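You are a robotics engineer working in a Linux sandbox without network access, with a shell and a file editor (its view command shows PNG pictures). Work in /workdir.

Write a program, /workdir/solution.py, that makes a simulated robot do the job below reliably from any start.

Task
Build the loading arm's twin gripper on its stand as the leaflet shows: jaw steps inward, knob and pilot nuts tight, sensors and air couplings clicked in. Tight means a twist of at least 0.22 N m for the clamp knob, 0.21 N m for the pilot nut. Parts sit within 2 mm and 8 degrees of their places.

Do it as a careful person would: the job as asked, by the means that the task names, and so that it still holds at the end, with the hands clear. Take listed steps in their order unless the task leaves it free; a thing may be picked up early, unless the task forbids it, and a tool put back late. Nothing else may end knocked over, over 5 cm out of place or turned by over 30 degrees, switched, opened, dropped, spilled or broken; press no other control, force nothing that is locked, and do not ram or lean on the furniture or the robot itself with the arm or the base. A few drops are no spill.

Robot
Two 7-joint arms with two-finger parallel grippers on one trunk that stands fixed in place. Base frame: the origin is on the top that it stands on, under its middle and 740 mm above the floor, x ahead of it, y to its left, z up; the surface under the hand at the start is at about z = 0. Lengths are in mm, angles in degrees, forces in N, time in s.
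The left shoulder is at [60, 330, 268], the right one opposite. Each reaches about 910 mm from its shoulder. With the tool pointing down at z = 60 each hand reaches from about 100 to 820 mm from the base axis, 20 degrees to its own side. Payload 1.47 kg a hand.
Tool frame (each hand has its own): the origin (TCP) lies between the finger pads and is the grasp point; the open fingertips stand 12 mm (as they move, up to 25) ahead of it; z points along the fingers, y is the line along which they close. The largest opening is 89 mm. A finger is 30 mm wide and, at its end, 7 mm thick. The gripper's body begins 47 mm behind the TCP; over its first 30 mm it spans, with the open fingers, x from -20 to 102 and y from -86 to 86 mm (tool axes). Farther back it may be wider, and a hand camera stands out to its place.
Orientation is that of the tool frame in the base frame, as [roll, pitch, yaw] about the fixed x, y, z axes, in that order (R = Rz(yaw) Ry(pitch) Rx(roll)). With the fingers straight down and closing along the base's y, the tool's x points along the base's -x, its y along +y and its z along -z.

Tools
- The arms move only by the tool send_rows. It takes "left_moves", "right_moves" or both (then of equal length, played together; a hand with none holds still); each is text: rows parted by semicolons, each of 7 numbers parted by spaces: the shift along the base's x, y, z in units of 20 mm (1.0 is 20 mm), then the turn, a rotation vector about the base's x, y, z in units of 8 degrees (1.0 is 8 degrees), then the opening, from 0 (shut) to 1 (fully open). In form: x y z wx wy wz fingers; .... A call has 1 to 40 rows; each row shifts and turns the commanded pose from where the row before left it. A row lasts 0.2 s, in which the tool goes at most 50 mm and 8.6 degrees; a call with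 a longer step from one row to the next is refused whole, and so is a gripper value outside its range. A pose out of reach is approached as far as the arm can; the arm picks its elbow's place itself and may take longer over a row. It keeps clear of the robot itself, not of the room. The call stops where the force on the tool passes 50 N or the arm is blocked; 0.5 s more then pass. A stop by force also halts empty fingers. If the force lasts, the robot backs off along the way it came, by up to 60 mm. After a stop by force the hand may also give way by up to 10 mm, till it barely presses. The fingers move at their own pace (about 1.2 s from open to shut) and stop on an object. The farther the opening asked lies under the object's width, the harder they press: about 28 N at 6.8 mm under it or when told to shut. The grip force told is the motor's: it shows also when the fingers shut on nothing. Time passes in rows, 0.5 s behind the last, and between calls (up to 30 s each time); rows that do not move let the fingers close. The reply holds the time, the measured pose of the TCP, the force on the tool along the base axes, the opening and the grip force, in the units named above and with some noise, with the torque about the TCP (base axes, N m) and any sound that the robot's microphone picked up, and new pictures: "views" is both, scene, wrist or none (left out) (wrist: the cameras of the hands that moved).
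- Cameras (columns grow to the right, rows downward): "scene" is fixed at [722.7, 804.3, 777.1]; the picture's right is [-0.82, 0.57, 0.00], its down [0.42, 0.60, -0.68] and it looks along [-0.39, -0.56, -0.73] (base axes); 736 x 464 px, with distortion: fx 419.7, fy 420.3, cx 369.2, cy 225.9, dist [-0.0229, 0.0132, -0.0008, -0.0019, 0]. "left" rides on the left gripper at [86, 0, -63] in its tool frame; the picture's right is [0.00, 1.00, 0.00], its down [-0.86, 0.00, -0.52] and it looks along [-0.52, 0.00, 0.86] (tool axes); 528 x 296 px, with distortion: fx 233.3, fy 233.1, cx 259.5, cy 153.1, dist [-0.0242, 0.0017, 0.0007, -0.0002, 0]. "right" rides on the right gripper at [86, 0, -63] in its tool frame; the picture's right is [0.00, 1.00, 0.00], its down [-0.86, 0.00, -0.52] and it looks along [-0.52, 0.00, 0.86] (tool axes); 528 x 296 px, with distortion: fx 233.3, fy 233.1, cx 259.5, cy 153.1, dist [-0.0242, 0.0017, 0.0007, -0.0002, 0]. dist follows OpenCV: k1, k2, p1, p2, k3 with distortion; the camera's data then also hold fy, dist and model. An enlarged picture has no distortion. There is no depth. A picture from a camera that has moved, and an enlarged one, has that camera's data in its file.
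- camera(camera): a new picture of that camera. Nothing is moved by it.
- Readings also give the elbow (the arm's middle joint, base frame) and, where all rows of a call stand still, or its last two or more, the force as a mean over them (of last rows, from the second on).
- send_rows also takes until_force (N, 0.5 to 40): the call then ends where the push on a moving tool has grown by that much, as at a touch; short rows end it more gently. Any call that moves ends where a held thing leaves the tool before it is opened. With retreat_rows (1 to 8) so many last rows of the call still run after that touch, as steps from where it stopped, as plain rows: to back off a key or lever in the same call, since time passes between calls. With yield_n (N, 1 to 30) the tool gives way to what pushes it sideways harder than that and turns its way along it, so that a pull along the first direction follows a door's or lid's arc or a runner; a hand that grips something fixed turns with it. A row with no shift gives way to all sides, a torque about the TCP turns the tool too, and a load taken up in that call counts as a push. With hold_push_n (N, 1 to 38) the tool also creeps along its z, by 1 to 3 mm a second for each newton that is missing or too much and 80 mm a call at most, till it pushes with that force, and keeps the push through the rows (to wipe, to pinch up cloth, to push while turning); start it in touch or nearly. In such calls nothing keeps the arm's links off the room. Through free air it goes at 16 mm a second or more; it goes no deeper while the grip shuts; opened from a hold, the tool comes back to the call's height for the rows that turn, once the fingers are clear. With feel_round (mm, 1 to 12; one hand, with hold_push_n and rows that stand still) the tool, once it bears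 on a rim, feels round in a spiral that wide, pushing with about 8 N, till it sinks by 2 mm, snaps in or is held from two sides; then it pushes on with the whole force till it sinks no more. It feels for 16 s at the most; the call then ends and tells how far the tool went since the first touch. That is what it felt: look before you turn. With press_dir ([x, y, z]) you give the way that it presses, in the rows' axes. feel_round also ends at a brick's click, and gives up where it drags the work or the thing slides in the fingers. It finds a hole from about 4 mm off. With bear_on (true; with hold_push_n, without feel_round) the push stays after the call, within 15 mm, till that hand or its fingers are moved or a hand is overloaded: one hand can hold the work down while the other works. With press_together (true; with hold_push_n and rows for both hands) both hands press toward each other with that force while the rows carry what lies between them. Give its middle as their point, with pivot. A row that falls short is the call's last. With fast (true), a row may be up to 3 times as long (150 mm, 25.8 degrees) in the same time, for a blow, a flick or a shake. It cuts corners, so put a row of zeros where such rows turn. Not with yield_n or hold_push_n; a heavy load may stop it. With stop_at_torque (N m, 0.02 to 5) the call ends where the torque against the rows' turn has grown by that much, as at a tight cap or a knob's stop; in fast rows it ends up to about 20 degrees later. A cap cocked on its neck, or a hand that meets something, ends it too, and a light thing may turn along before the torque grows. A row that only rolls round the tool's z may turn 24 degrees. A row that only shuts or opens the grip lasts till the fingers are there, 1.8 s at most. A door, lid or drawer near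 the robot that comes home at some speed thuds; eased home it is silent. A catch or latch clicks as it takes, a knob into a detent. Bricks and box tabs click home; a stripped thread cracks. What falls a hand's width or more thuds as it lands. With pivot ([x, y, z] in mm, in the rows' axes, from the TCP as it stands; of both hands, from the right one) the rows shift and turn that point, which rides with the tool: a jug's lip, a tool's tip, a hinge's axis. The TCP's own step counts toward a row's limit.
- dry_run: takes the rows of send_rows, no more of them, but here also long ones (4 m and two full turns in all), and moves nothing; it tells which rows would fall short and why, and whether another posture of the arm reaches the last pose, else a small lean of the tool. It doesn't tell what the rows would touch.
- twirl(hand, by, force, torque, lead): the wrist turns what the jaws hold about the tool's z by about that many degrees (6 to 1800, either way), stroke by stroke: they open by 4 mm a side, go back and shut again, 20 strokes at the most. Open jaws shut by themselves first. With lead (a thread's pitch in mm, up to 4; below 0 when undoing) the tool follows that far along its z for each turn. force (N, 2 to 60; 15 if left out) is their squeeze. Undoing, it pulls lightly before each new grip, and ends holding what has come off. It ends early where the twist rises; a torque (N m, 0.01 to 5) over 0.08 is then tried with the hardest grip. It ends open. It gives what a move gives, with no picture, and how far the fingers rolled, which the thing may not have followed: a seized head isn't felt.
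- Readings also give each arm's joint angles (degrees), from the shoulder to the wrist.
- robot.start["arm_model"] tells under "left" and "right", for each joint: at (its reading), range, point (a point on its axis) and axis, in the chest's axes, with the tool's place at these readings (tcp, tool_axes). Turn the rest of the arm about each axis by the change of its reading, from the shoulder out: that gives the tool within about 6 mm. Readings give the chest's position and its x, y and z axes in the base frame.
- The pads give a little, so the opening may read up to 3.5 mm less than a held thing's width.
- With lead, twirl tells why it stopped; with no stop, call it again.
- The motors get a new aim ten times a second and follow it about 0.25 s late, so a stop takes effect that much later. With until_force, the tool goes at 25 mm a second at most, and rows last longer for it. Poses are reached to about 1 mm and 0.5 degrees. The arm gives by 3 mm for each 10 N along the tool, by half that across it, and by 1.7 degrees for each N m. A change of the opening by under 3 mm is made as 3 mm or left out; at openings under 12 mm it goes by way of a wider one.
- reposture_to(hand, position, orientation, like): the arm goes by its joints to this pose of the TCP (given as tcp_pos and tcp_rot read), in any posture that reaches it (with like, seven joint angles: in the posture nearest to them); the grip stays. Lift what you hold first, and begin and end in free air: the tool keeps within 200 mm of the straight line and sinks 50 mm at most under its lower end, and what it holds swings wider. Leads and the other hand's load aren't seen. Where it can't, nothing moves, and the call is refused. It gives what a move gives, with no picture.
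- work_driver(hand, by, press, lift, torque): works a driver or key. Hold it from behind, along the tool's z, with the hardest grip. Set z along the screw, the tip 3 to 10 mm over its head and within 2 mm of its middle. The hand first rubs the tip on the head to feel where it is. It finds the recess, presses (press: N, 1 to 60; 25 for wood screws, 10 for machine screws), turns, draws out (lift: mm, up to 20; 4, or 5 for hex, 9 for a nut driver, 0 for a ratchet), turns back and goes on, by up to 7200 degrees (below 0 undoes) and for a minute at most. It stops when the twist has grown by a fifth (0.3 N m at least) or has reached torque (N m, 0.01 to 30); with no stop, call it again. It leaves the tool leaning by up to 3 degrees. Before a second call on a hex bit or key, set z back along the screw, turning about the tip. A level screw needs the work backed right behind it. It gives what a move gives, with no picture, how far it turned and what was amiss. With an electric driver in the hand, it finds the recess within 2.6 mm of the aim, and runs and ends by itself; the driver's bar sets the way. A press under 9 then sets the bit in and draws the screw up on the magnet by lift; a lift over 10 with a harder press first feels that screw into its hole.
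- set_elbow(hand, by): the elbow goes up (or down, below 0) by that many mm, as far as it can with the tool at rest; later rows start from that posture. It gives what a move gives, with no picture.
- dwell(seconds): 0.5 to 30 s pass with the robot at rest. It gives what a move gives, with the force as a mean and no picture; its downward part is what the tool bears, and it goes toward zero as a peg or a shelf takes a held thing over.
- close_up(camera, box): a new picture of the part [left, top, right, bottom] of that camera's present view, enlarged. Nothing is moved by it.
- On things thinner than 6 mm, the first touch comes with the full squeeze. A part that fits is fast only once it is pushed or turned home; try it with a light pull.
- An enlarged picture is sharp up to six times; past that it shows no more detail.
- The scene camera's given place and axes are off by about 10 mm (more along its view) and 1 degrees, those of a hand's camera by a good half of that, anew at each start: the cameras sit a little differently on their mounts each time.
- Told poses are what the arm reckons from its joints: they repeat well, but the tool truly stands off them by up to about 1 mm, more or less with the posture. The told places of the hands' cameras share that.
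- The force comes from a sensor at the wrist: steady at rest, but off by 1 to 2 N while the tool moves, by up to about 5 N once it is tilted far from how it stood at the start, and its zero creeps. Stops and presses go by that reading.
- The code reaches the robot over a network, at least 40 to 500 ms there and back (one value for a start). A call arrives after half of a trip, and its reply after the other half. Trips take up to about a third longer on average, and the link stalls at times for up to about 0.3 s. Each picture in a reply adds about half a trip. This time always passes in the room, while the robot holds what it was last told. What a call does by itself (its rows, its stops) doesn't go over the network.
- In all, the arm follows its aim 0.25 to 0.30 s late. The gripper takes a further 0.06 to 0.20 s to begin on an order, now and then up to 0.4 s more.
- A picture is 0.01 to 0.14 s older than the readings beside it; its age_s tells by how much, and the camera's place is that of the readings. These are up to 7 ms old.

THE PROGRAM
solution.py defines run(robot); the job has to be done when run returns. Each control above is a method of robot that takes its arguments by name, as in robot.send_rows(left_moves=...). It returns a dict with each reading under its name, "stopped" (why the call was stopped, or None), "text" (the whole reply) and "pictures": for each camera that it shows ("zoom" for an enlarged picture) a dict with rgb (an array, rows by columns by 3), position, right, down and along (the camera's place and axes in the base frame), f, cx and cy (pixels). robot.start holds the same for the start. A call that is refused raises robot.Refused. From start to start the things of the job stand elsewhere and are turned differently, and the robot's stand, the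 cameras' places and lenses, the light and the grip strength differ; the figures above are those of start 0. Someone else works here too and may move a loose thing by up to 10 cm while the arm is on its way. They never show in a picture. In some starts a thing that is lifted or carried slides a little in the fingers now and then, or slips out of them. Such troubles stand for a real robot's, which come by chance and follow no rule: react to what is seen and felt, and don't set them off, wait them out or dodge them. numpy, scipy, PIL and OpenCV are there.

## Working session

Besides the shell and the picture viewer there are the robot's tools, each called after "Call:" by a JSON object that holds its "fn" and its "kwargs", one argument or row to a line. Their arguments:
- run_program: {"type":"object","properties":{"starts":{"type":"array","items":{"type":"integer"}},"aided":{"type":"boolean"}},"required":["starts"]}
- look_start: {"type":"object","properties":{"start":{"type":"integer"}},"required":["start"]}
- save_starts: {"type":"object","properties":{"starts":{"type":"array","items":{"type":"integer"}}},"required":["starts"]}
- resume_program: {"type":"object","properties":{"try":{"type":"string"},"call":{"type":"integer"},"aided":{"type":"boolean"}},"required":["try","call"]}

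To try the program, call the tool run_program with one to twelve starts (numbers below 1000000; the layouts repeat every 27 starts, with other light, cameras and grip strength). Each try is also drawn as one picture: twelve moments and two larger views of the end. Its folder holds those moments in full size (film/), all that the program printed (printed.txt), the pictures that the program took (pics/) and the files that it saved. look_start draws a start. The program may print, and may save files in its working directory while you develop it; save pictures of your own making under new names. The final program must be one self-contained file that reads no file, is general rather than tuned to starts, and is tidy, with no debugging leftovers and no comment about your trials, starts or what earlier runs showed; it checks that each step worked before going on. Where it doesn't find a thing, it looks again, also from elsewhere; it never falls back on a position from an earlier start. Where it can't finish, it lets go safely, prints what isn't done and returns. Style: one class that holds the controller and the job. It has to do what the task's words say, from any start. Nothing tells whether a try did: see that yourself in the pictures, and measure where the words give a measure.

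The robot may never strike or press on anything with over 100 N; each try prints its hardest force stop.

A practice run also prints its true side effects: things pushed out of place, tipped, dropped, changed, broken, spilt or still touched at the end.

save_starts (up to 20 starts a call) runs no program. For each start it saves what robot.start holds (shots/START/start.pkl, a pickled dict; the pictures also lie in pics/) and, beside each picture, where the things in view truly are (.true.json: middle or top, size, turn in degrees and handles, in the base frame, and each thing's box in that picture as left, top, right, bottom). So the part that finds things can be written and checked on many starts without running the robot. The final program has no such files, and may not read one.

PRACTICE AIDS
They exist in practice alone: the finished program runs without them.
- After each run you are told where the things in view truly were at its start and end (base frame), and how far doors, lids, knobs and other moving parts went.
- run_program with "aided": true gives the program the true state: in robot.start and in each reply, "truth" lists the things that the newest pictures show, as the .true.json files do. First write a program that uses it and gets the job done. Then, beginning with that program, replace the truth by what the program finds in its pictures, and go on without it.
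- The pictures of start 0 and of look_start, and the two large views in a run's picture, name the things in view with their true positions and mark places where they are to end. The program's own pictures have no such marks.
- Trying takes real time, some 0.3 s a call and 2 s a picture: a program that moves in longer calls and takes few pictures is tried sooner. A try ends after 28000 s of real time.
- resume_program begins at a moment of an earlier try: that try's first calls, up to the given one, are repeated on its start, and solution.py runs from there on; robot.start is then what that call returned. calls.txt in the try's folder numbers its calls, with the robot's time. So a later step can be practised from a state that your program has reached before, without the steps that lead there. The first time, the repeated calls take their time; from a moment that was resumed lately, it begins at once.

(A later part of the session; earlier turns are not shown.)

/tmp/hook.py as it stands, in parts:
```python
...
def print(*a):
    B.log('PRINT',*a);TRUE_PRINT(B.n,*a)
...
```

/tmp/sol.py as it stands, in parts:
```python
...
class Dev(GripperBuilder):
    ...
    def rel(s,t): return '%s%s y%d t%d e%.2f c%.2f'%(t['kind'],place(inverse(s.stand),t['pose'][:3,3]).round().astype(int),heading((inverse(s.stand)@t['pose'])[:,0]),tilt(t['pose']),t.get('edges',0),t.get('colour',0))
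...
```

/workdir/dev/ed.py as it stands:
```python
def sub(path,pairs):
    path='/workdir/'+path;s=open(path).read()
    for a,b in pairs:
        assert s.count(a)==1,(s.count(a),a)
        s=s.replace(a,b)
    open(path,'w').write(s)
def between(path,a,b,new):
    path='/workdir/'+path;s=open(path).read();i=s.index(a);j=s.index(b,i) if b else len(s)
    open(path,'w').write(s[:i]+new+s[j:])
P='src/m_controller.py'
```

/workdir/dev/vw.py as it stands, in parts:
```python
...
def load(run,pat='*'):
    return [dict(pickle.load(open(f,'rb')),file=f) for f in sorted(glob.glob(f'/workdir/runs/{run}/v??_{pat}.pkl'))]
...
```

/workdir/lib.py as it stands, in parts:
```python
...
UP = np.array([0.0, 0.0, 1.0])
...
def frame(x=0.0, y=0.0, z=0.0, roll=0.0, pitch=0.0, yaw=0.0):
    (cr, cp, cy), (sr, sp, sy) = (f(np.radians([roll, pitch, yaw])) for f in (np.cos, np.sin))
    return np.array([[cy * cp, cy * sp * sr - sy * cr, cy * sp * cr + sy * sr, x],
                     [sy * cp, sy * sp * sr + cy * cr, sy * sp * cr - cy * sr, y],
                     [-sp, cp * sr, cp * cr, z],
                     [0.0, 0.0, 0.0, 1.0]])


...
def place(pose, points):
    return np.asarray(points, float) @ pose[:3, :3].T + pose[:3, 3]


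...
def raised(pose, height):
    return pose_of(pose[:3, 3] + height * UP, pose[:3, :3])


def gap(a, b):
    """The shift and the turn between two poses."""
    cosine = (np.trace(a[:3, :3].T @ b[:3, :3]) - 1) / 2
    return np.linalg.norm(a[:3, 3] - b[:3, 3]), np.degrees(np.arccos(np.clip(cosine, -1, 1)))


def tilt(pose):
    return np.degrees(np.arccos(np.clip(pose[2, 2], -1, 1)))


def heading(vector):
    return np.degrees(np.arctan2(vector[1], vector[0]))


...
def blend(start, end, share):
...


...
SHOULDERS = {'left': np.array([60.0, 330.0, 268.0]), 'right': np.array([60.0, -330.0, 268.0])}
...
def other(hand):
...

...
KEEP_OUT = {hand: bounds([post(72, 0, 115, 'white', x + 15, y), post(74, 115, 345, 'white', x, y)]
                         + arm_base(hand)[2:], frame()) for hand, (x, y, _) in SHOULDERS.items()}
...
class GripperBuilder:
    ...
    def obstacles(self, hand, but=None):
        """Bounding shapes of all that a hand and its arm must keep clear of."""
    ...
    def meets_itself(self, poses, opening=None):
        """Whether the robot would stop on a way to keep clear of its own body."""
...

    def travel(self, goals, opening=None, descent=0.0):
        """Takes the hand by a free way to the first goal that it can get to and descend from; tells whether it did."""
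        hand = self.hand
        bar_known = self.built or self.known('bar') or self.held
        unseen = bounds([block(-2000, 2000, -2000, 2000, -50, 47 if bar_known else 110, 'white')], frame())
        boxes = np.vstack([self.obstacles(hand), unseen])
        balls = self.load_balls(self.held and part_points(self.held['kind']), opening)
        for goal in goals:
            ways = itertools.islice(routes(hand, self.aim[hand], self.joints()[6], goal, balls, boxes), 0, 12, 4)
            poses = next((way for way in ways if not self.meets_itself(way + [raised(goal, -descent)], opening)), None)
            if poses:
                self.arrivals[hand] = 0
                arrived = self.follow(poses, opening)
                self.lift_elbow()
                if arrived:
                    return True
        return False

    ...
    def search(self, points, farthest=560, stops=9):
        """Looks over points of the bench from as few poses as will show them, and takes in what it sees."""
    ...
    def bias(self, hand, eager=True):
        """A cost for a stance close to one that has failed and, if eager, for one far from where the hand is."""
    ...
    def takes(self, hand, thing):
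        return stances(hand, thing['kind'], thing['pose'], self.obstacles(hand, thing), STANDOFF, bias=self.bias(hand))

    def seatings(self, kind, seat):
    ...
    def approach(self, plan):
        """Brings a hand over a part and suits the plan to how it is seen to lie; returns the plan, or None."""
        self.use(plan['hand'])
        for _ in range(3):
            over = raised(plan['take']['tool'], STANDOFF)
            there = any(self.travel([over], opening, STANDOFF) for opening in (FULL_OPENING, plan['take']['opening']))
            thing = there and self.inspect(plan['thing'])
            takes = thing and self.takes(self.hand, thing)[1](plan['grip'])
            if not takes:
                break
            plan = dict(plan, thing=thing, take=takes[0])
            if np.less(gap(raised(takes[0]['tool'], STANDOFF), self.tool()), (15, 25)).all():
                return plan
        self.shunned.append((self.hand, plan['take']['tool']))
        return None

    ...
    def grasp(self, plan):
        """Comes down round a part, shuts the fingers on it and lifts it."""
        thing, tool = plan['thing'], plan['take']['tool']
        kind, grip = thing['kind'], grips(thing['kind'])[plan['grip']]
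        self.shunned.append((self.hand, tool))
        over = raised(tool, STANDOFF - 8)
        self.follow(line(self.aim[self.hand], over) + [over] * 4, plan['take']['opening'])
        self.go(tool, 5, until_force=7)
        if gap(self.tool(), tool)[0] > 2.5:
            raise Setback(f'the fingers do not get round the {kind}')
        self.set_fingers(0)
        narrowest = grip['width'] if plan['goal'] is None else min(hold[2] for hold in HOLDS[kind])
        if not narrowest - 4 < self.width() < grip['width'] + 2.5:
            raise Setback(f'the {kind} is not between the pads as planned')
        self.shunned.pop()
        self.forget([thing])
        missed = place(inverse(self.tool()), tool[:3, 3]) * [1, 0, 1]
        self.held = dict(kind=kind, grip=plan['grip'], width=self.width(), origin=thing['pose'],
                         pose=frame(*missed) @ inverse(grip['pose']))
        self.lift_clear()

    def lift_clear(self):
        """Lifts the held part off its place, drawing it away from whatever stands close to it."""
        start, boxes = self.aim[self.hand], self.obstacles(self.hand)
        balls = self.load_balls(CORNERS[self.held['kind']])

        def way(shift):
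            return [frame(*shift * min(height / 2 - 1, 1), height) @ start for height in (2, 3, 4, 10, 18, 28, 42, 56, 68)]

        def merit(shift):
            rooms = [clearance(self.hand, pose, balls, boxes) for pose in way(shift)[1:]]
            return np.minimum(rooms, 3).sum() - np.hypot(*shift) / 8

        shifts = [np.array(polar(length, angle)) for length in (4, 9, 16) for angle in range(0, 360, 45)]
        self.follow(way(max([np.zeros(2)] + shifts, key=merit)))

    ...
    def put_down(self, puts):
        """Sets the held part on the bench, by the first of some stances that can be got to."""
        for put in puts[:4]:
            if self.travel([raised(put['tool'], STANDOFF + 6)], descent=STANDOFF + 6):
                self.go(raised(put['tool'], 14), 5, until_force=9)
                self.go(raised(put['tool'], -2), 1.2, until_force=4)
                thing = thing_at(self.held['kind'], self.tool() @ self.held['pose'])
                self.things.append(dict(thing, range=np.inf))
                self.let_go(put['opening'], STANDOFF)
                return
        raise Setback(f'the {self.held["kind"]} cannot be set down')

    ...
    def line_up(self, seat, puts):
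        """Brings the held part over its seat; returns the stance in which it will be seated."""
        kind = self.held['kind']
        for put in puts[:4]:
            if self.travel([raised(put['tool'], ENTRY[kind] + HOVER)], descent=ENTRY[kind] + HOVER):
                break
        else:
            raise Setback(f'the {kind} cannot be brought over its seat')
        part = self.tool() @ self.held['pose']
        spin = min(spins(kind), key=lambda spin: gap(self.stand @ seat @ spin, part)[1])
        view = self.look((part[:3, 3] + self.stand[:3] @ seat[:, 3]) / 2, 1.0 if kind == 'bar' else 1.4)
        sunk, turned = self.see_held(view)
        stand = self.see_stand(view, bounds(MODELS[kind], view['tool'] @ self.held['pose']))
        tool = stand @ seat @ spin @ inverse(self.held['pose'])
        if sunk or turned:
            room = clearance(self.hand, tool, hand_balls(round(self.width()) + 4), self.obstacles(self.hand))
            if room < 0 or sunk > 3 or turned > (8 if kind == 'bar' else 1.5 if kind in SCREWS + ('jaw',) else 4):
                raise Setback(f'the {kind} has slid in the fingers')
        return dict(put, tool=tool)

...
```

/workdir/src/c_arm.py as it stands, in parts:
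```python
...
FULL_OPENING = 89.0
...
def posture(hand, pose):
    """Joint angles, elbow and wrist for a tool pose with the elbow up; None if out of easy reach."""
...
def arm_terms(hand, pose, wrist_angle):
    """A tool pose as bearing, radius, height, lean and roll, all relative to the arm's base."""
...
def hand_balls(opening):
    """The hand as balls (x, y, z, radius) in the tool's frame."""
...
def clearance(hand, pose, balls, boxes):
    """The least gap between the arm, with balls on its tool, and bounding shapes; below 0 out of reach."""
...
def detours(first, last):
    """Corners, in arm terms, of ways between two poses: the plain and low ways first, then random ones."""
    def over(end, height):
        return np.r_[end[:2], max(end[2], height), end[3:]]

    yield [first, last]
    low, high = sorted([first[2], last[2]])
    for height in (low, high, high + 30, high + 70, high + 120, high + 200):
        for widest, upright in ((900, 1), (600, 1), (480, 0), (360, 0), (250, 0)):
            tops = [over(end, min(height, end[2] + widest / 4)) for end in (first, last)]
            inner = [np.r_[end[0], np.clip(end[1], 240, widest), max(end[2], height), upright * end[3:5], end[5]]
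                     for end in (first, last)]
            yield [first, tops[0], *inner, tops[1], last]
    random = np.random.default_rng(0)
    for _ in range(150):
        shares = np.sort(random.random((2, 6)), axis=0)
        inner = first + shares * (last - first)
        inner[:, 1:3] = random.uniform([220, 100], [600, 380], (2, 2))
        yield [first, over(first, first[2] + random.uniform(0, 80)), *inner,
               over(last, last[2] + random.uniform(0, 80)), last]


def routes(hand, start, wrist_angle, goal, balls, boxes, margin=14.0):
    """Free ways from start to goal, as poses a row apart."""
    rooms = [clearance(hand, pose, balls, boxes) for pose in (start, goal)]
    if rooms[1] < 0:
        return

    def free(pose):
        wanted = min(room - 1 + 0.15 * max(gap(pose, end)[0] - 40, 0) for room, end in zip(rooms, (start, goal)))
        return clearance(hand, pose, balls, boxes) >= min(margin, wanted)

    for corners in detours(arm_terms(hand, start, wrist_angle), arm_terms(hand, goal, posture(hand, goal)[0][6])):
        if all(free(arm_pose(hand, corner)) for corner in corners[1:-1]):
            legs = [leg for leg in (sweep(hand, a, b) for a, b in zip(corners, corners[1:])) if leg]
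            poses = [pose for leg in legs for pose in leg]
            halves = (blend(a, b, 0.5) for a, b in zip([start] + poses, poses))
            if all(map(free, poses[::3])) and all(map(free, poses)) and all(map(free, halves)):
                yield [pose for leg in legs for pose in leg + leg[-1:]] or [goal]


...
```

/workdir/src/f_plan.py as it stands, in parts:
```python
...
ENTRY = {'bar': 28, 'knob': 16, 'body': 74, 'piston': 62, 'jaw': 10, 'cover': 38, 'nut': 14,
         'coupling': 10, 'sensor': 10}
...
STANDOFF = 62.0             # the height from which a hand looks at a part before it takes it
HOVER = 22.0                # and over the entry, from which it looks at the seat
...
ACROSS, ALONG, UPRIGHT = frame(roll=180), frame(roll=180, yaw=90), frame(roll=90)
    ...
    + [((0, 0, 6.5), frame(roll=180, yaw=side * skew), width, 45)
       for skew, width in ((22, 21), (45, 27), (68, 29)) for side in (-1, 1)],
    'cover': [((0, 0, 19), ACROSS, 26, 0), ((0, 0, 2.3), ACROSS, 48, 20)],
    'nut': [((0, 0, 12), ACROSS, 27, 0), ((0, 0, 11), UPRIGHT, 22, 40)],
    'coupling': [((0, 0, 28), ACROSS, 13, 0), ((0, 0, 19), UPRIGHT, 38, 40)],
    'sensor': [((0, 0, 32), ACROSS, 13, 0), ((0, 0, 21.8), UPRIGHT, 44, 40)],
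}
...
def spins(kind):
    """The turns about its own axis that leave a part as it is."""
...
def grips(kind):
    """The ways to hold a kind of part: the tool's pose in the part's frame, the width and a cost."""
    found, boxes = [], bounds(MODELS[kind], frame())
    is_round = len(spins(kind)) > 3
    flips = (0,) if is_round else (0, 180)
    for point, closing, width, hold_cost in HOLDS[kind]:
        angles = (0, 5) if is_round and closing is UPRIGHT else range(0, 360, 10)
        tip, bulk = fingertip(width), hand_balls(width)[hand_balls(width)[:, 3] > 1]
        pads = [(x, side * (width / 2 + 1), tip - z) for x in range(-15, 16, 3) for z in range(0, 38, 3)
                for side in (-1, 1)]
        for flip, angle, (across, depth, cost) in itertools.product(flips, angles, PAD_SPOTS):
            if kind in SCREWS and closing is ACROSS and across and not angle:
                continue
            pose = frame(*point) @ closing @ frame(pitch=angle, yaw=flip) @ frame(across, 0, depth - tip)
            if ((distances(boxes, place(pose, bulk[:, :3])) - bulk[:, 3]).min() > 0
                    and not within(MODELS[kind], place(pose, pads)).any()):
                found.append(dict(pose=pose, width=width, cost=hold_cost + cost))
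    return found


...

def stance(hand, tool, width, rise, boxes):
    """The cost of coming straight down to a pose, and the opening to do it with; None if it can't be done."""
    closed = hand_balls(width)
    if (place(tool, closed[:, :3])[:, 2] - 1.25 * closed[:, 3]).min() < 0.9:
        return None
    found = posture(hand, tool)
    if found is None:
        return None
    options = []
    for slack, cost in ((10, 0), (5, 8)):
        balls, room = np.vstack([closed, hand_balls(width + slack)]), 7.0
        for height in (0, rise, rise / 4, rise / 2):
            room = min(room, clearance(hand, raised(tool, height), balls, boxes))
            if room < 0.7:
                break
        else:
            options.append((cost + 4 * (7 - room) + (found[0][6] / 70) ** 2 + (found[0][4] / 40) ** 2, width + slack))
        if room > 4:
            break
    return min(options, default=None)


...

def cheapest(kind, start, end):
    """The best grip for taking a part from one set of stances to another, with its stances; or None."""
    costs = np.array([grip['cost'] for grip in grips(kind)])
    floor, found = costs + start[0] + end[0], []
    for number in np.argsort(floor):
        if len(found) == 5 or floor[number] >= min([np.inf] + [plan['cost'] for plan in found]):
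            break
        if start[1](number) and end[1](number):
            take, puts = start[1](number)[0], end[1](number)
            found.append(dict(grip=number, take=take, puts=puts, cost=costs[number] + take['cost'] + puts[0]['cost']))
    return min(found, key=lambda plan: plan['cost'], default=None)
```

```bash
cd /workdir && cat > /tmp/e4.py <<'EOF'
from ed import *
F='src/f_plan.py';C='src/c_arm.py'
between(F,'def stance(hand','def cheapest(','''def stance(hand, tool, width, rise, boxes, slants):
    """The cost of coming down to a pose, the opening to do it with and the pose to start from; or None."""
    closed = hand_balls(width)
    if (place(tool, closed[:, :3])[:, 2] - 1.25 * closed[:, 3]).min() < 0.9:
        return None
    found = posture(hand, tool)
    if found is None:
        return None
    options, strain = [], (found[0][6] / 70) ** 2 + (found[0][4] / 40) ** 2
    for slack, cost in ((10, 0), (5, 8)):
        balls = np.vstack([closed, hand_balls(width + slack)])
        below = min(clearance(hand, tool, balls, boxes), 7)
        for slant in slants if below > 0.7 else ():
            way = rise * (UP + slant * np.cross(UP, tool[:3, 1]))
            room = min(below, *(clearance(hand, frame(*share * way) @ tool, balls, boxes) for share in (0.25, 0.5, 1)))
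            if room > 0.7:
                options.append(dict(tool=tool, over=frame(*way) @ tool, opening=width + slack,
                                    cost=cost + strain + 4 * (7 - room) + 15 * abs(slant)))
            if room > min(below - 1, 4):
                break
        if options and options[-1]['cost'] < strain + 12:
            break
    return min(options, key=lambda option: option['cost'], default=None)


def stances(hand, kind, pose, boxes, rise, steepest=66, bias=lambda tool: 0, slants=(0,)):
    """How a hand can stand at a part: the least cost for each grip, and a function that ranks a grip's stances."""
    tools = pose @ spins(kind) @ np.array([grip['pose'] for grip in grips(kind)])[:, None]
    lean = np.degrees(np.arccos(np.clip(-tools[..., 2, 2], -1, 1)))
    askew = np.degrees(np.arcsin(np.minimum(np.abs(tools[..., 2, 1]), 1)))
    least = np.where((lean <= steepest) & (askew < (30 if kind == 'bar' else 8)), lean ** 2 / 100 + askew, np.inf)

    @functools.lru_cache(maxsize=None)
    def ranked(number):
        options = []
        for tool, cost in zip(tools[number], least[number]):
            found = cost < np.inf and stance(hand, tool, grips(kind)[number]['width'], rise, boxes, slants)
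            if found:
                options.append(dict(found, cost=cost + found['cost'] + bias(tool)))
        return sorted(options, key=lambda option: option['cost'])

    return least.min(1), ranked


''')
sub(F,[("    flips = (0,) if is_round else (0, 180)\n",""),
("        angles = (0, 5) if is_round and closing is UPRIGHT else range(0, 360, 10)\n","        angles = (0, 5) if is_round and closing is UPRIGHT else range(0, 360, 10)\n        flips = (0,) if is_round and closing is ACROSS else (0, 180)\n"),
("((22, 21), (45, 27), (68, 29))","((18, 19), (36, 25), (54, 28), (72, 28))"),
("'coupling': [((0, 0, 28), ACROSS, 13, 0), ","'coupling': [((0, 0, 28), ACROSS, 13, 0), ((0, 0, 12.5), ACROSS, 16, 30), "),
("'sensor': [((0, 0, 32), ACROSS, 13, 0), ","'sensor': [((0, 0, 32), ACROSS, 13, 0), ((0, 0, 12), ACROSS, 16, 30), "),
])
between(C,'    random = np.random.default_rng(0)\n    for _ in range(150):','def routes(','''    random = np.random.default_rng(0)
    for _ in range(250):
        inner = first + np.sort(random.random((2, 6)), axis=0) * (last - first)
        inner[:, 1:3] = random.uniform([220, 100], [600, 380], (2, 2))
        ends = np.array([first, last])
        ends[:, :2] += random.uniform(-1, 1, (2, 2)) * [9, 70] * random.integers(2, size=(2, 1))
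        ends[:, 2] += random.uniform(0, 80, 2)
        yield [first, ends[0], *inner, ends[1], last]


''')
sub(C,[("def routes(hand, start, wrist_angle, goal, balls, boxes, margin=14.0):\n    \"\"\"Free ways from start to goal, as poses a row apart.\"\"\"","def routes(hand, start, wrist_angle, goal, balls, boxes):\n    \"\"\"Free ways from start to goal, as poses a row apart; first those with room to spare.\"\"\""),
("    for corners in detours(arm_terms(hand, start, wrist_angle), arm_terms(hand, goal, posture(hand, goal)[0][6])):\n",
 "    first, last = arm_terms(hand, start, wrist_angle), arm_terms(hand, goal, posture(hand, goal)[0][6])\n    for margin, corners in itertools.product((14, 6), detours(first, last)):\n")])
sub(P,[("def travel(self, goals, opening=None, descent=0.0):","def travel(self, goals, opening=None, onward=()):"),
("that it can get to and descend from;","that it can get to and go on from;"),
("self.meets_itself(way + [raised(goal, -descent)], opening)","self.meets_itself([*way, *onward], opening)"),
("        return stances(hand, thing['kind'], thing['pose'], self.obstacles(hand, thing), STANDOFF, bias=self.bias(hand))",
 "        return stances(hand, thing['kind'], thing['pose'], self.obstacles(hand, thing), STANDOFF,\n                       bias=self.bias(hand), slants=(0, 0.6, -0.6))"),
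('''            over = raised(plan['take']['tool'], STANDOFF)
            there = any(self.travel([over], opening, STANDOFF) for opening in (FULL_OPENING, plan['take']['opening']))
''','''            take = plan['take']
            there = any(self.travel([take['over']], opening, [take['tool']])
                        for opening in (FULL_OPENING, take['opening']))
'''),
("gap(raised(takes[0]['tool'], STANDOFF), self.tool())","gap(takes[0]['over'], self.tool())"),
("        over = raised(tool, STANDOFF - 8)\n","        over = blend(plan['take']['over'], tool, 0.13)\n"),
("        self.lift_clear()\n","        self.lift_clear((plan['take']['over'] - tool)[:2, 3] / STANDOFF)\n"),
("def lift_clear(self):","def lift_clear(self, slant):"),
("            return [frame(*shift * min(height / 2 - 1, 1), height) @ start for height in (2, 3, 4, 10, 18, 28, 42, 56, 68)]",
 "            return [frame(*shift * min(height / 2 - 1, 1) + slant * height, height) @ start\n                    for height in (2, 3, 4, 10, 18, 28, 42, 56, 68)]"),
("self.travel([raised(put['tool'], STANDOFF + 6)], descent=STANDOFF + 6)","self.travel([raised(put['over'], 6)], onward=[put['tool']])"),
("self.travel([raised(put['tool'], ENTRY[kind] + HOVER)], descent=ENTRY[kind] + HOVER)","self.travel([put['over']], onward=[put['tool']])"),
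])
EOF
./py /tmp/e4.py; ./py build.py; (./py dev/ps2.py 2 3 5  > /tmp/p1.txt 2>&1 &  ./py dev/ps2.py 7 11 19 > /tmp/p2.txt 2>&1 ; wait); cat /tmp/p1.txt /tmp/p2.txt | grep -v built
```

```text
2 left 133s cpu 801s sim ba:30 kn:12 bo:11 bo:12 pi:20 pi:21 ja:24 ja:25 ja:36 ja*:98L30 ja:15 ja*:45L10 ja:13 ja*:59L19 ja:13 co:22 co:21 nu:18 nu:19 co*:131L3 co:91L63 co*:163L3 co:96L63 se/S*:139L7 se:103L62 se/S*:177L3 se:103L62
3 right 95s cpu 767s sim ba:37 kn*:43L19 kn:2 bo*:39L19 bo:2 bo*:48L19 bo:2 pi:23 pi:22 ja:21 ja:22 ja:23 ja:21 ja:27 ! ! ! ja*:170L40 ja:16 co:26 co:22 nu:13 nu:18 co*:130L3 co:92L63 co*:144L16 co:93L63 se:81L62 se*:121L3 se:83L63
Not fitted: nut, coupling, coupling, sensor, sensor.
FAIL  nut [(array([ 148., -168.,    0.]), array([145., 282.]))]
5 left 55s cpu 481s sim ba:29 kn:10 bo:9 bo:10 pi:24 pi:22 ja:24 ja:41 ja:54 ! ja*:90L30 ja:17 ja*:61L19 ja:15 ja*:96L30 ja:15 co:22 co:65 nu:17
7 right 90s cpu 677s sim ba:25 kn*:34L10 kn:1 bo:10 bo*:45L19 bo:2 pi:24 pi:23 ja:22 ja:23 ja:24 ja:23 ja:27 ja:37 co:23 co:23 nu:14 nu:19 co:94L63 co*:135L6 co:92L63 se:89L52 se*:118L7 se:85L63
11 left 120s cpu 842s sim ba:29 kn:10 bo:11 bo:8 pi:23 pi:23 ja:23 ja:26 ja:39 ja:32 ! ja*:62L30 ja:16 ja*:52L19 ja:16 co:25 co*:81L30 co:16 nu:15 nu*:51L10 nu:8 co/S*:141L3 co:113L63 co*:159L26 co:94L63 se*:116L3 se:83L62 se/S*:133L23 se:102L62
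19 left 120s cpu 814s sim ba:28 kn*:32L10 kn:1 bo*:38L19 bo:2 bo*:33L10 bo:1 pi:23 pi:23 ja:23 ja:26 ja:27 ja:31 ja:40 ja*:50L19 ja:14 co:21 co:21 nu:13 nu:19 co*:132L6 co:92L63 ! ! ! ! co*:212L30 co:97L63 se*:124L17 se:85L62 se*:136L23 se:85L63
```

```bash
cd /workdir && ./py dev/t10.py 5; grep -n "def run\|own\|other" /dev/null; cat > dev/t14.py <<'EOF'
from vw import *
import re
for run in('013_start0','013_start7'):
    D=pickle.load(open(f'runs/{run}/self.pk','rb'))
    for target in('own','other'):
        rows_=[]
        for d in D:
            if d['target']!=target: continue
            m=re.search(r"row (\d+): the arm would meet ([a-z' ]+); short by ([\d.]+) mm",d['text'])
            if not m or int(m[1])!=d['n']+1: continue
            L=gap(d['far'],d['near'])[0];T=blend(d['far'],d['near'],1-float(m[3])/L)
            c=SHOULDERS[d['hand'] if target=='own' else other(d['hand'])];rel=T[:3,3]-c*[1,1,0]
            if rel[2]<50: rows_.append((round(np.hypot(*rel[:2])),round(heading(rel)),round(rel[2]),round(180-tilt(T)),int(d['opening']),round(clearance(d['hand'],T,hand_balls(int(d['opening'])),KEEP_OUT[other(d['hand'])]))))
        print(run,target,sorted(rows_)[:22])
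EOF
./py dev/t14.py
```

```text
5 nut [ 148. -168.    0.] [145. 282.   0.]
left {'posture': 1122, 'bench': 1488} 54
    ((np.float64(-4.1), 0, np.float64(-4.1), array([162.,  29.,   6.]), array([ 92.,   0., -79.,  23.])), 27, 30, array([ 30., -19.,   0., 175.,  -0.,  54.,  -0.]))
    ((np.float64(-6.1), 0, np.float64(-6.1), array([72., 72., 58.]), array([-14., -22.,  24.,   1.])), 27, 30, array([ 22., -19.,   0., 175.,   4.,  54.,   4.]))
    ((np.float64(-7.1), 0, np.float64(-7.1), array([162.,  29.,   6.]), array([ 92.,   0., -79.,  23.])), 27, 30, array([ 38., -20.,   0., 175.,  -5.,  54.,  -4.]))
    ((np.float64(-8.2), 0, np.float64(-8.2), array([72., 72., 58.]), array([-14.,  22.,  24.,   1.])), 27, 30, array([ 46., -21.,   0., 176.,  -9.,  54.,  -8.]))
    ((np.float64(-8.7), 0, np.float64(-8.7), array([72., 72., 58.]), array([-14., -14.,  24.,   1.])), 27, 40, array([ 30.,  -8.,   0., 168.,  -0.,  60.,  -0.]))
right {'posture': 283, 'bench': 1488} 893
    ((np.float64(-6.7), 62.0, np.float64(-6.7), array([116., 116.,  70.]), array([-42.,   8., -95.,  17.])), 27, 30, array([74., 40.,  0., 98., 45., 44., 70.]))
    ((np.float64(-8.3), 62.0, np.float64(-8.3), array([116., 116.,  70.]), array([ -42.,   -8., -110.,   17.])), 27, 30, array([72., 45.,  0., 89., 38., 55., 63.]))
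    ((np.float64(-8.5), 62.0, np.float64(-8.5), array([116., 116.,  70.]), array([ -42.,    8., -110.,   17.])), 27, 30, array([ 76.,  36.,   0., 105.,  52.,  33.,  78.]))
    ((np.float64(-8.7), 0, np.float64(-8.7), array([72., 72., 58.]), array([-14., -14.,  24.,   1.])), 27, 40, array([71., 41.,  0., 98., 57., 49., 59.]))
    ((np.float64(-8.9), 0, np.float64(-8.9), array([72., 72., 58.]), array([-14., -14.,  24.,   1.])), 27, 40, array([71., 41.,  0., 98., 57., 49., 59.]))
013_start0 own [(85, -63, 20, 60, 25, -18), (86, 76, 20, 60, 25, -9), (93, -28, 20, 45, 45, -13), (93, 69, 40, 60, 45, -16), (96, 85, 40, 20, 89, -9), (96, 98, 20, 30, 89, -5), (98, 13, 20, 60, 45, -12), (98, 22, 20, 30, 25, -12), (98, 88, 20, 60, 25, -5), (98, 93, 20, 60, 25, -4), (99, -56, 20, 45, 25, -9), (99, 86, 20, 20, 89, -12), (100, 42, 40, 60, 25, -14), (100, 98, 40, 60, 25, -2), (101, 25, 20, 45, 25, -3), (101, 70, 40, 20, 89, -4), (102, -15, 40, 60, 89, -5), (102, 77, 20, 20, 45, -10), (104, -52, 20, 45, 45, -17), (104, -36, 40, 30, 25, -5), (105, -72, 20, 45, 89, -18), (105, 15, 20, 60, 45, -3)]
013_start0 other [(91, 16, 20, 30, 89, -6), (93, 65, 40, 60, 25, -7), (96, 48, 20, 60, 25, -10), (97, 49, 40, 60, 89, -6), (100, 31, 40, 20, 25, -6), (100, 49, 40, 30, 25, -5), (103, 37, 40, 20, 45, -7), (104, 27, 40, 30, 45, -6), (104, 43, 40, 20, 25, -4), (107, 37, 40, 60, 89, 16), (107, 47, 40, 60, 45, -2), (108, 54, 20, 30, 45, -15), (108, 56, 40, 30, 89, 1), (110, 42, 40, 20, 89, -1), (110, 54, 20, 20, 89, -14), (111, 64, 40, 30, 45, -5), (112, 21, 40, 10, 25, -3), (114, 57, 40, 60, 89, -14), (115, 36, 20, 60, 25, -1), (115, 45, 20, 60, 89, -3), (116, 38, 20, 45, 25, 1), (116, 53, 40, 45, 25, 2)]
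013_start7 own [(77, -105, 20, 60, 89, -13), (81, 52, 20, 60, 45, -21), (90, 15, 20, 60, 25, -19), (95, 55, 40, 60, 45, -16), (98, -84, 20, 30, 25, -3), (98, -70, 20, 30, 45, -13), (99, -104, 20, 60, 89, -5), (99, -66, 20, 60, 25, -3), (99, -65, 20, 60, 25, -13), (101, -109, 20, 30, 45, -4), (101, -6, 20, 20, 89, -8), (103, 1, 20, 60, 25, -15), (105, -50, 20, 60, 45, -6), (105, 66, 20, 30, 45, -9), (105, 71, 40, 60, 25, -3), (106, -64, 20, 60, 25, -5), (108, 8, 20, 30, 45, -15), (108, 29, 40, 45, 45, -7), (110, -7, 20, 60, 25, -2), (111, -67, 40, 60, 89, -8), (112, -2, 20, 60, 89, 7), (112, 53, 20, 60, 45, -5)]
013_start7 other [(92, -20, 20, 45, 89, -2), (98, -41, 20, 30, 89, -4), (99, -53, 20, 45, 45, -15), (99, -31, 20, 45, 25, -9), (99, -26, 20, 30, 89, 0), (101, -6, 20, 45, 89, 3), (102, -36, 40, 60, 25, -9), (102, -11, 40, 30, 25, -8), (108, -75, 40, 60, 45, -4), (108, -43, 20, 30, 89, -19), (108, -42, 40, 30, 25, -2), (108, -30, 40, 30, 45, -3), (109, -17, 20, 30, 89, -15), (111, -55, 20, 45, 89, -20), (111, -45, 40, 30, 45, -4), (113, -48, 40, 10, 89, -9), (113, -45, 40, 10, 45, -5), (113, -41, 40, 10, 45, -4), (114, -65, 40, 20, 89, -18), (114, -39, 40, 45, 25, -2), (114, -19, 20, 60, 25, -2), (114, -4, 20, 45, 45, -10)]
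```

```bash
cd /workdir && awk '/STEP 15 nut/{c++} c==1' runs/012_start5/log.txt | head -32 | cut -c1-250; python3 - <<'EOF'
import json
for n in range(20):
    T=json.load(open(f'/workdir/shots/{n}/pics/000_scene.true.json'))['things']
    import numpy as np
    d=[(round(min(np.hypot(t['centre'][0]-60,abs(t['centre'][1])-330),999)),t['name'],t['centre'][:2]) for t in T]
    print(n,sorted(d)[:2])
EOF
```

```text
321 1113 STEP 15 nut real 2510 cpu 180
322 1126  . send_ 9  [159.6 276.7  98.6] F [0.3, 0.9, -0.3] w 88.7 J3 -12 J7 9 ["left OOR: row 8 (row 8: the arm would meet the robot's body; short by 15.0 mm and 2.0 degrees)"]
322 1126 NOWAY [146. 280.  95.]
323 1127  . send_ 2  [152.  279.4 100.5] F [8.5, 5.7, 10.5] w 38.8 J3 -10 J7 11 
323 1127 NOWAY [146. 280.  95.]
324 1142  . send_ 10  [143.2 273.6  90.6] F [0.2, 0.8, 0.5] w 88.7 J3 -4 J7 -5 ["stopped in row 8 (left hand): the arm was blocked (arm near the robot's body); the commanded pose is now the measured one"]
324 1142 NOWAY [147. 270.  92.]
325 1143  . send_ 4  [145.5 269.6  92.8] F [1.1, -6.4, 2.7] w 37.2 J3 -3 J7 -6 ["left OOR: row 1 (row 1: the arm would meet the robot's body; short by 1.0 mm and 3.0 degrees)"]
325 1143 NOWAY [147. 270.  92.]
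326 1158  . send_ 14  [146.  277.2  91.2] F [0.2, 0.7, -0.2] w 88.7 J3 -11 J7 4 ["stopped in row 7 (left hand): the arm was blocked (arm near the robot's body); the commanded pose is now the measured one"]
326 1158 NOWAY [149. 283.  94.]
327 1160  . send_ 9  [149.7 277.5  92.7] F [7.1, 1.5, 1.4] w 38.1 J3 -11 J7 5 ["left OOR: row 1 (row 1: the arm would meet the robot's body; short by 0.0 mm and 4.0 degrees)"]
327 1160 NOWAY [149. 283.  94.]
327 1160 NOWAY [143. 275.  94.]
328 1178  . send_ 29  [148.7 269.3 162.5] F [-0.1, 0.2, 1.0] w 37.6 J3 11 J7 -29 ["left OOR: row 25 (row 25: the arm would meet the robot's body; short by 12.0 mm and 0.0 degrees)"]
328 1178 NOWAY [143. 275.  94.]
329 1195  . send_ 14  [146.6 278.1 107. ] F [0.2, 0.8, 0.1] w 88.4 J3 -4 J7 2 ["left OOR: row 12 (row 12: the arm would meet the robot's body; short by 5.0 mm and 7.0 degrees)"]
329 1195 NOWAY [146. 280.  95.]
330 1196  . send_ 4  [147.1 278.7 103.3] F [1.2, 1.4, 1.1] w 37.2 J3 -5 J7 5 ["stopped in row 3 (left hand): the arm was blocked (arm near the robot's body); the commanded pose is now the measured one"]
330 1196 NOWAY [146. 280.  95.]
331 1228  . send_ 27  [ 59.1 709.3 739.9] F [-0.6, 0.2, 1.0] w 36.7 J3 -19 J7 33 
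332 1233  . send_ 18  [348.9 230.  165.8] F [-0.6, 0.9, -0.9] w 88.7 J3 8 J7 3 
335 1235  . send_ 6  [361.8 284.1 191. ] F [-0.6, 1.1, -0.8] w 88.7 J3 -2 J7 47 
338 1239  . send_ 15  [333.4 204.  169.5] F [-0.3, 0.7, -0.6] w 88.7 J3 -10 J7 124 
341 1246  . send_ 29  [371.7 176.4 155.6] F [0.0, 0.5, -0.9] w 88.7 J3 23 J7 -91 
344 1249  . send_ 4  [456.  256.9 185.4] F [-0.4, 0.2, -0.7] w 88.7 J3 19 J7 -82 
346 1249 CAL right [ 9.2  2.3 -4.4] [368.4 267.9  -0.3] -134.99
347 1260  . send_ 32  [132.3 156.6  92.4] F [-0.1, 0.4, -0.9] w 88.7 J3 18 J7 84 ['right OOR: row 28 (row 28: the arm would meet the other arm; short by 21.0 mm and 3.0 degrees)']
347 1260 NOWAY [151. 280.  92.]
348 1261  . send_ 4  [132.4 157.1  92.3] F [-0.1, 0.6, -0.8] w 36.7 J3 18 J7 84 ['right OOR: row 1 (row 1: the arm would meet the other arm; short by 42.0 mm and 6.0 degrees)']
348 1261 NOWAY [151. 280.  92.]
349 1274  . send_ 10  [132.4 157.1  92.2] F [0.0, 0.8, -0.7] w 88.7 J3 18 J7 84 ['right OOR: row 1 (row 1: the arm would meet the other arm; short by 13.0 mm and 7.0 degrees)']
0 [(132, 'clamp knob', [100.0, -204.0]), (159, 'pilot nut', [24.0, -175.0])]
1 [(147, 'jaw cover', [166.0, 228.0]), (164, 'gripper body', [191.0, -232.0])]
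2 [(153, 'stepped jaw', [201.0, 270.0]), (186, 'stepped jaw', [240.0, 378.0])]
3 [(143, 'gripper body', [199.0, -365.0]), (154, 'gripper body', [156.0, -210.0])]
4 [(134, 'stepped jaw', [150.0, 231.0]), (175, 'jaw sensor', [134.0, 171.0])]
5 [(97, 'pilot nut', [142.0, 279.0]), (137, 'stepped jaw', [196.0, 345.0])]
6 [(240, 'air coupling', [137.0, 103.0]), (265, 'stepped jaw', [301.0, -220.0])]
7 [(152, 'gripper body', [176.0, -232.0]), (226, 'jaw cover', [175.0, 136.0])]
8 [(171, 'stepped jaw', [62.0, -159.0]), (183, 'stepped jaw', [-8.0, -160.0])]
9 [(168, 'stepped jaw', [135.0, 180.0]), (191, 'gripper body', [220.0, 225.0])]
10 [(209, 'air coupling', [121.0, -130.0]), (227, 'wedge piston', [287.0, 334.0])]
11 [(101, 'stepped jaw', [68.0, 229.0]), (158, 'air coupling', [207.0, 273.0])]
12 [(150, 'stepped jaw', [210.0, 335.0]), (236, 'stepped jaw', [280.0, 245.0])]
13 [(164, 'stepped jaw', [157.0, 198.0]), (199, 'jaw sensor', [238.0, 241.0])]
14 [(170, 'gripper body', [67.0, -160.0]), (171, 'gripper body', [222.0, -276.0])]
15 [(144, 'gripper body', [183.0, -255.0]), (180, 'gripper body', [71.0, -150.0])]
16 [(123, 'clamp knob', [87.0, -210.0]), (142, 'stepped jaw', [93.0, 192.0])]
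17 [(174, 'stepped jaw', [218.0, 258.0]), (227, 'jaw sensor', [82.0, 104.0])]
18 [(130, 'clamp knob', [186.0, 361.0]), (177, 'jaw sensor', [170.0, 191.0])]
19 [(136, 'gripper body', [192.0, 297.0]), (185, 'jaw sensor', [112.0, 152.0])]
```

```bash
cd /workdir; wc -l src/*.py; ls runs; ls runs/014_start3 | head -30
```

```text
   225 src/a_geometry.py
   133 src/b_models.py
   196 src/c_arm.py
   120 src/d_vision.py
   330 src/e_detect.py
   133 src/f_plan.py
   783 src/m_controller.py
  1920 total
002_start1
003_start0
004_start0
005_start0
006_start0
007_start0
007_start1
007_start4
007_start8
008_start0
008_start1
009_start1
009_start4
009_start7
009_start8
010_start8
011_start8
012_start0
012_start1
012_start10
012_start2
012_start4
012_start5
012_start7
012_start8
013_start0
013_start7
014_start11
014_start12
014_start13
014_start14
014_start15
014_start16
014_start17
014_start18
014_start19
014_start3
014_start6
014_start9
calls.txt
film
film.png
log.txt
pics
printed.txt
solution.py
state69.pk
w0007.pkl
w0008.pkl
w0012.pkl
w0013.pkl
w0016.pkl
w0017.pkl
w0021.pkl
w0022.pkl
w0025.pkl
w0026.pkl
w0029.pkl
w0033.pkl
w0034.pkl
w0038.pkl
w0039.pkl
w0042.pkl
w0043.pkl
w0047.pkl
w0048.pkl
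w0051.pkl
w0052.pkl
w0055.pkl
```

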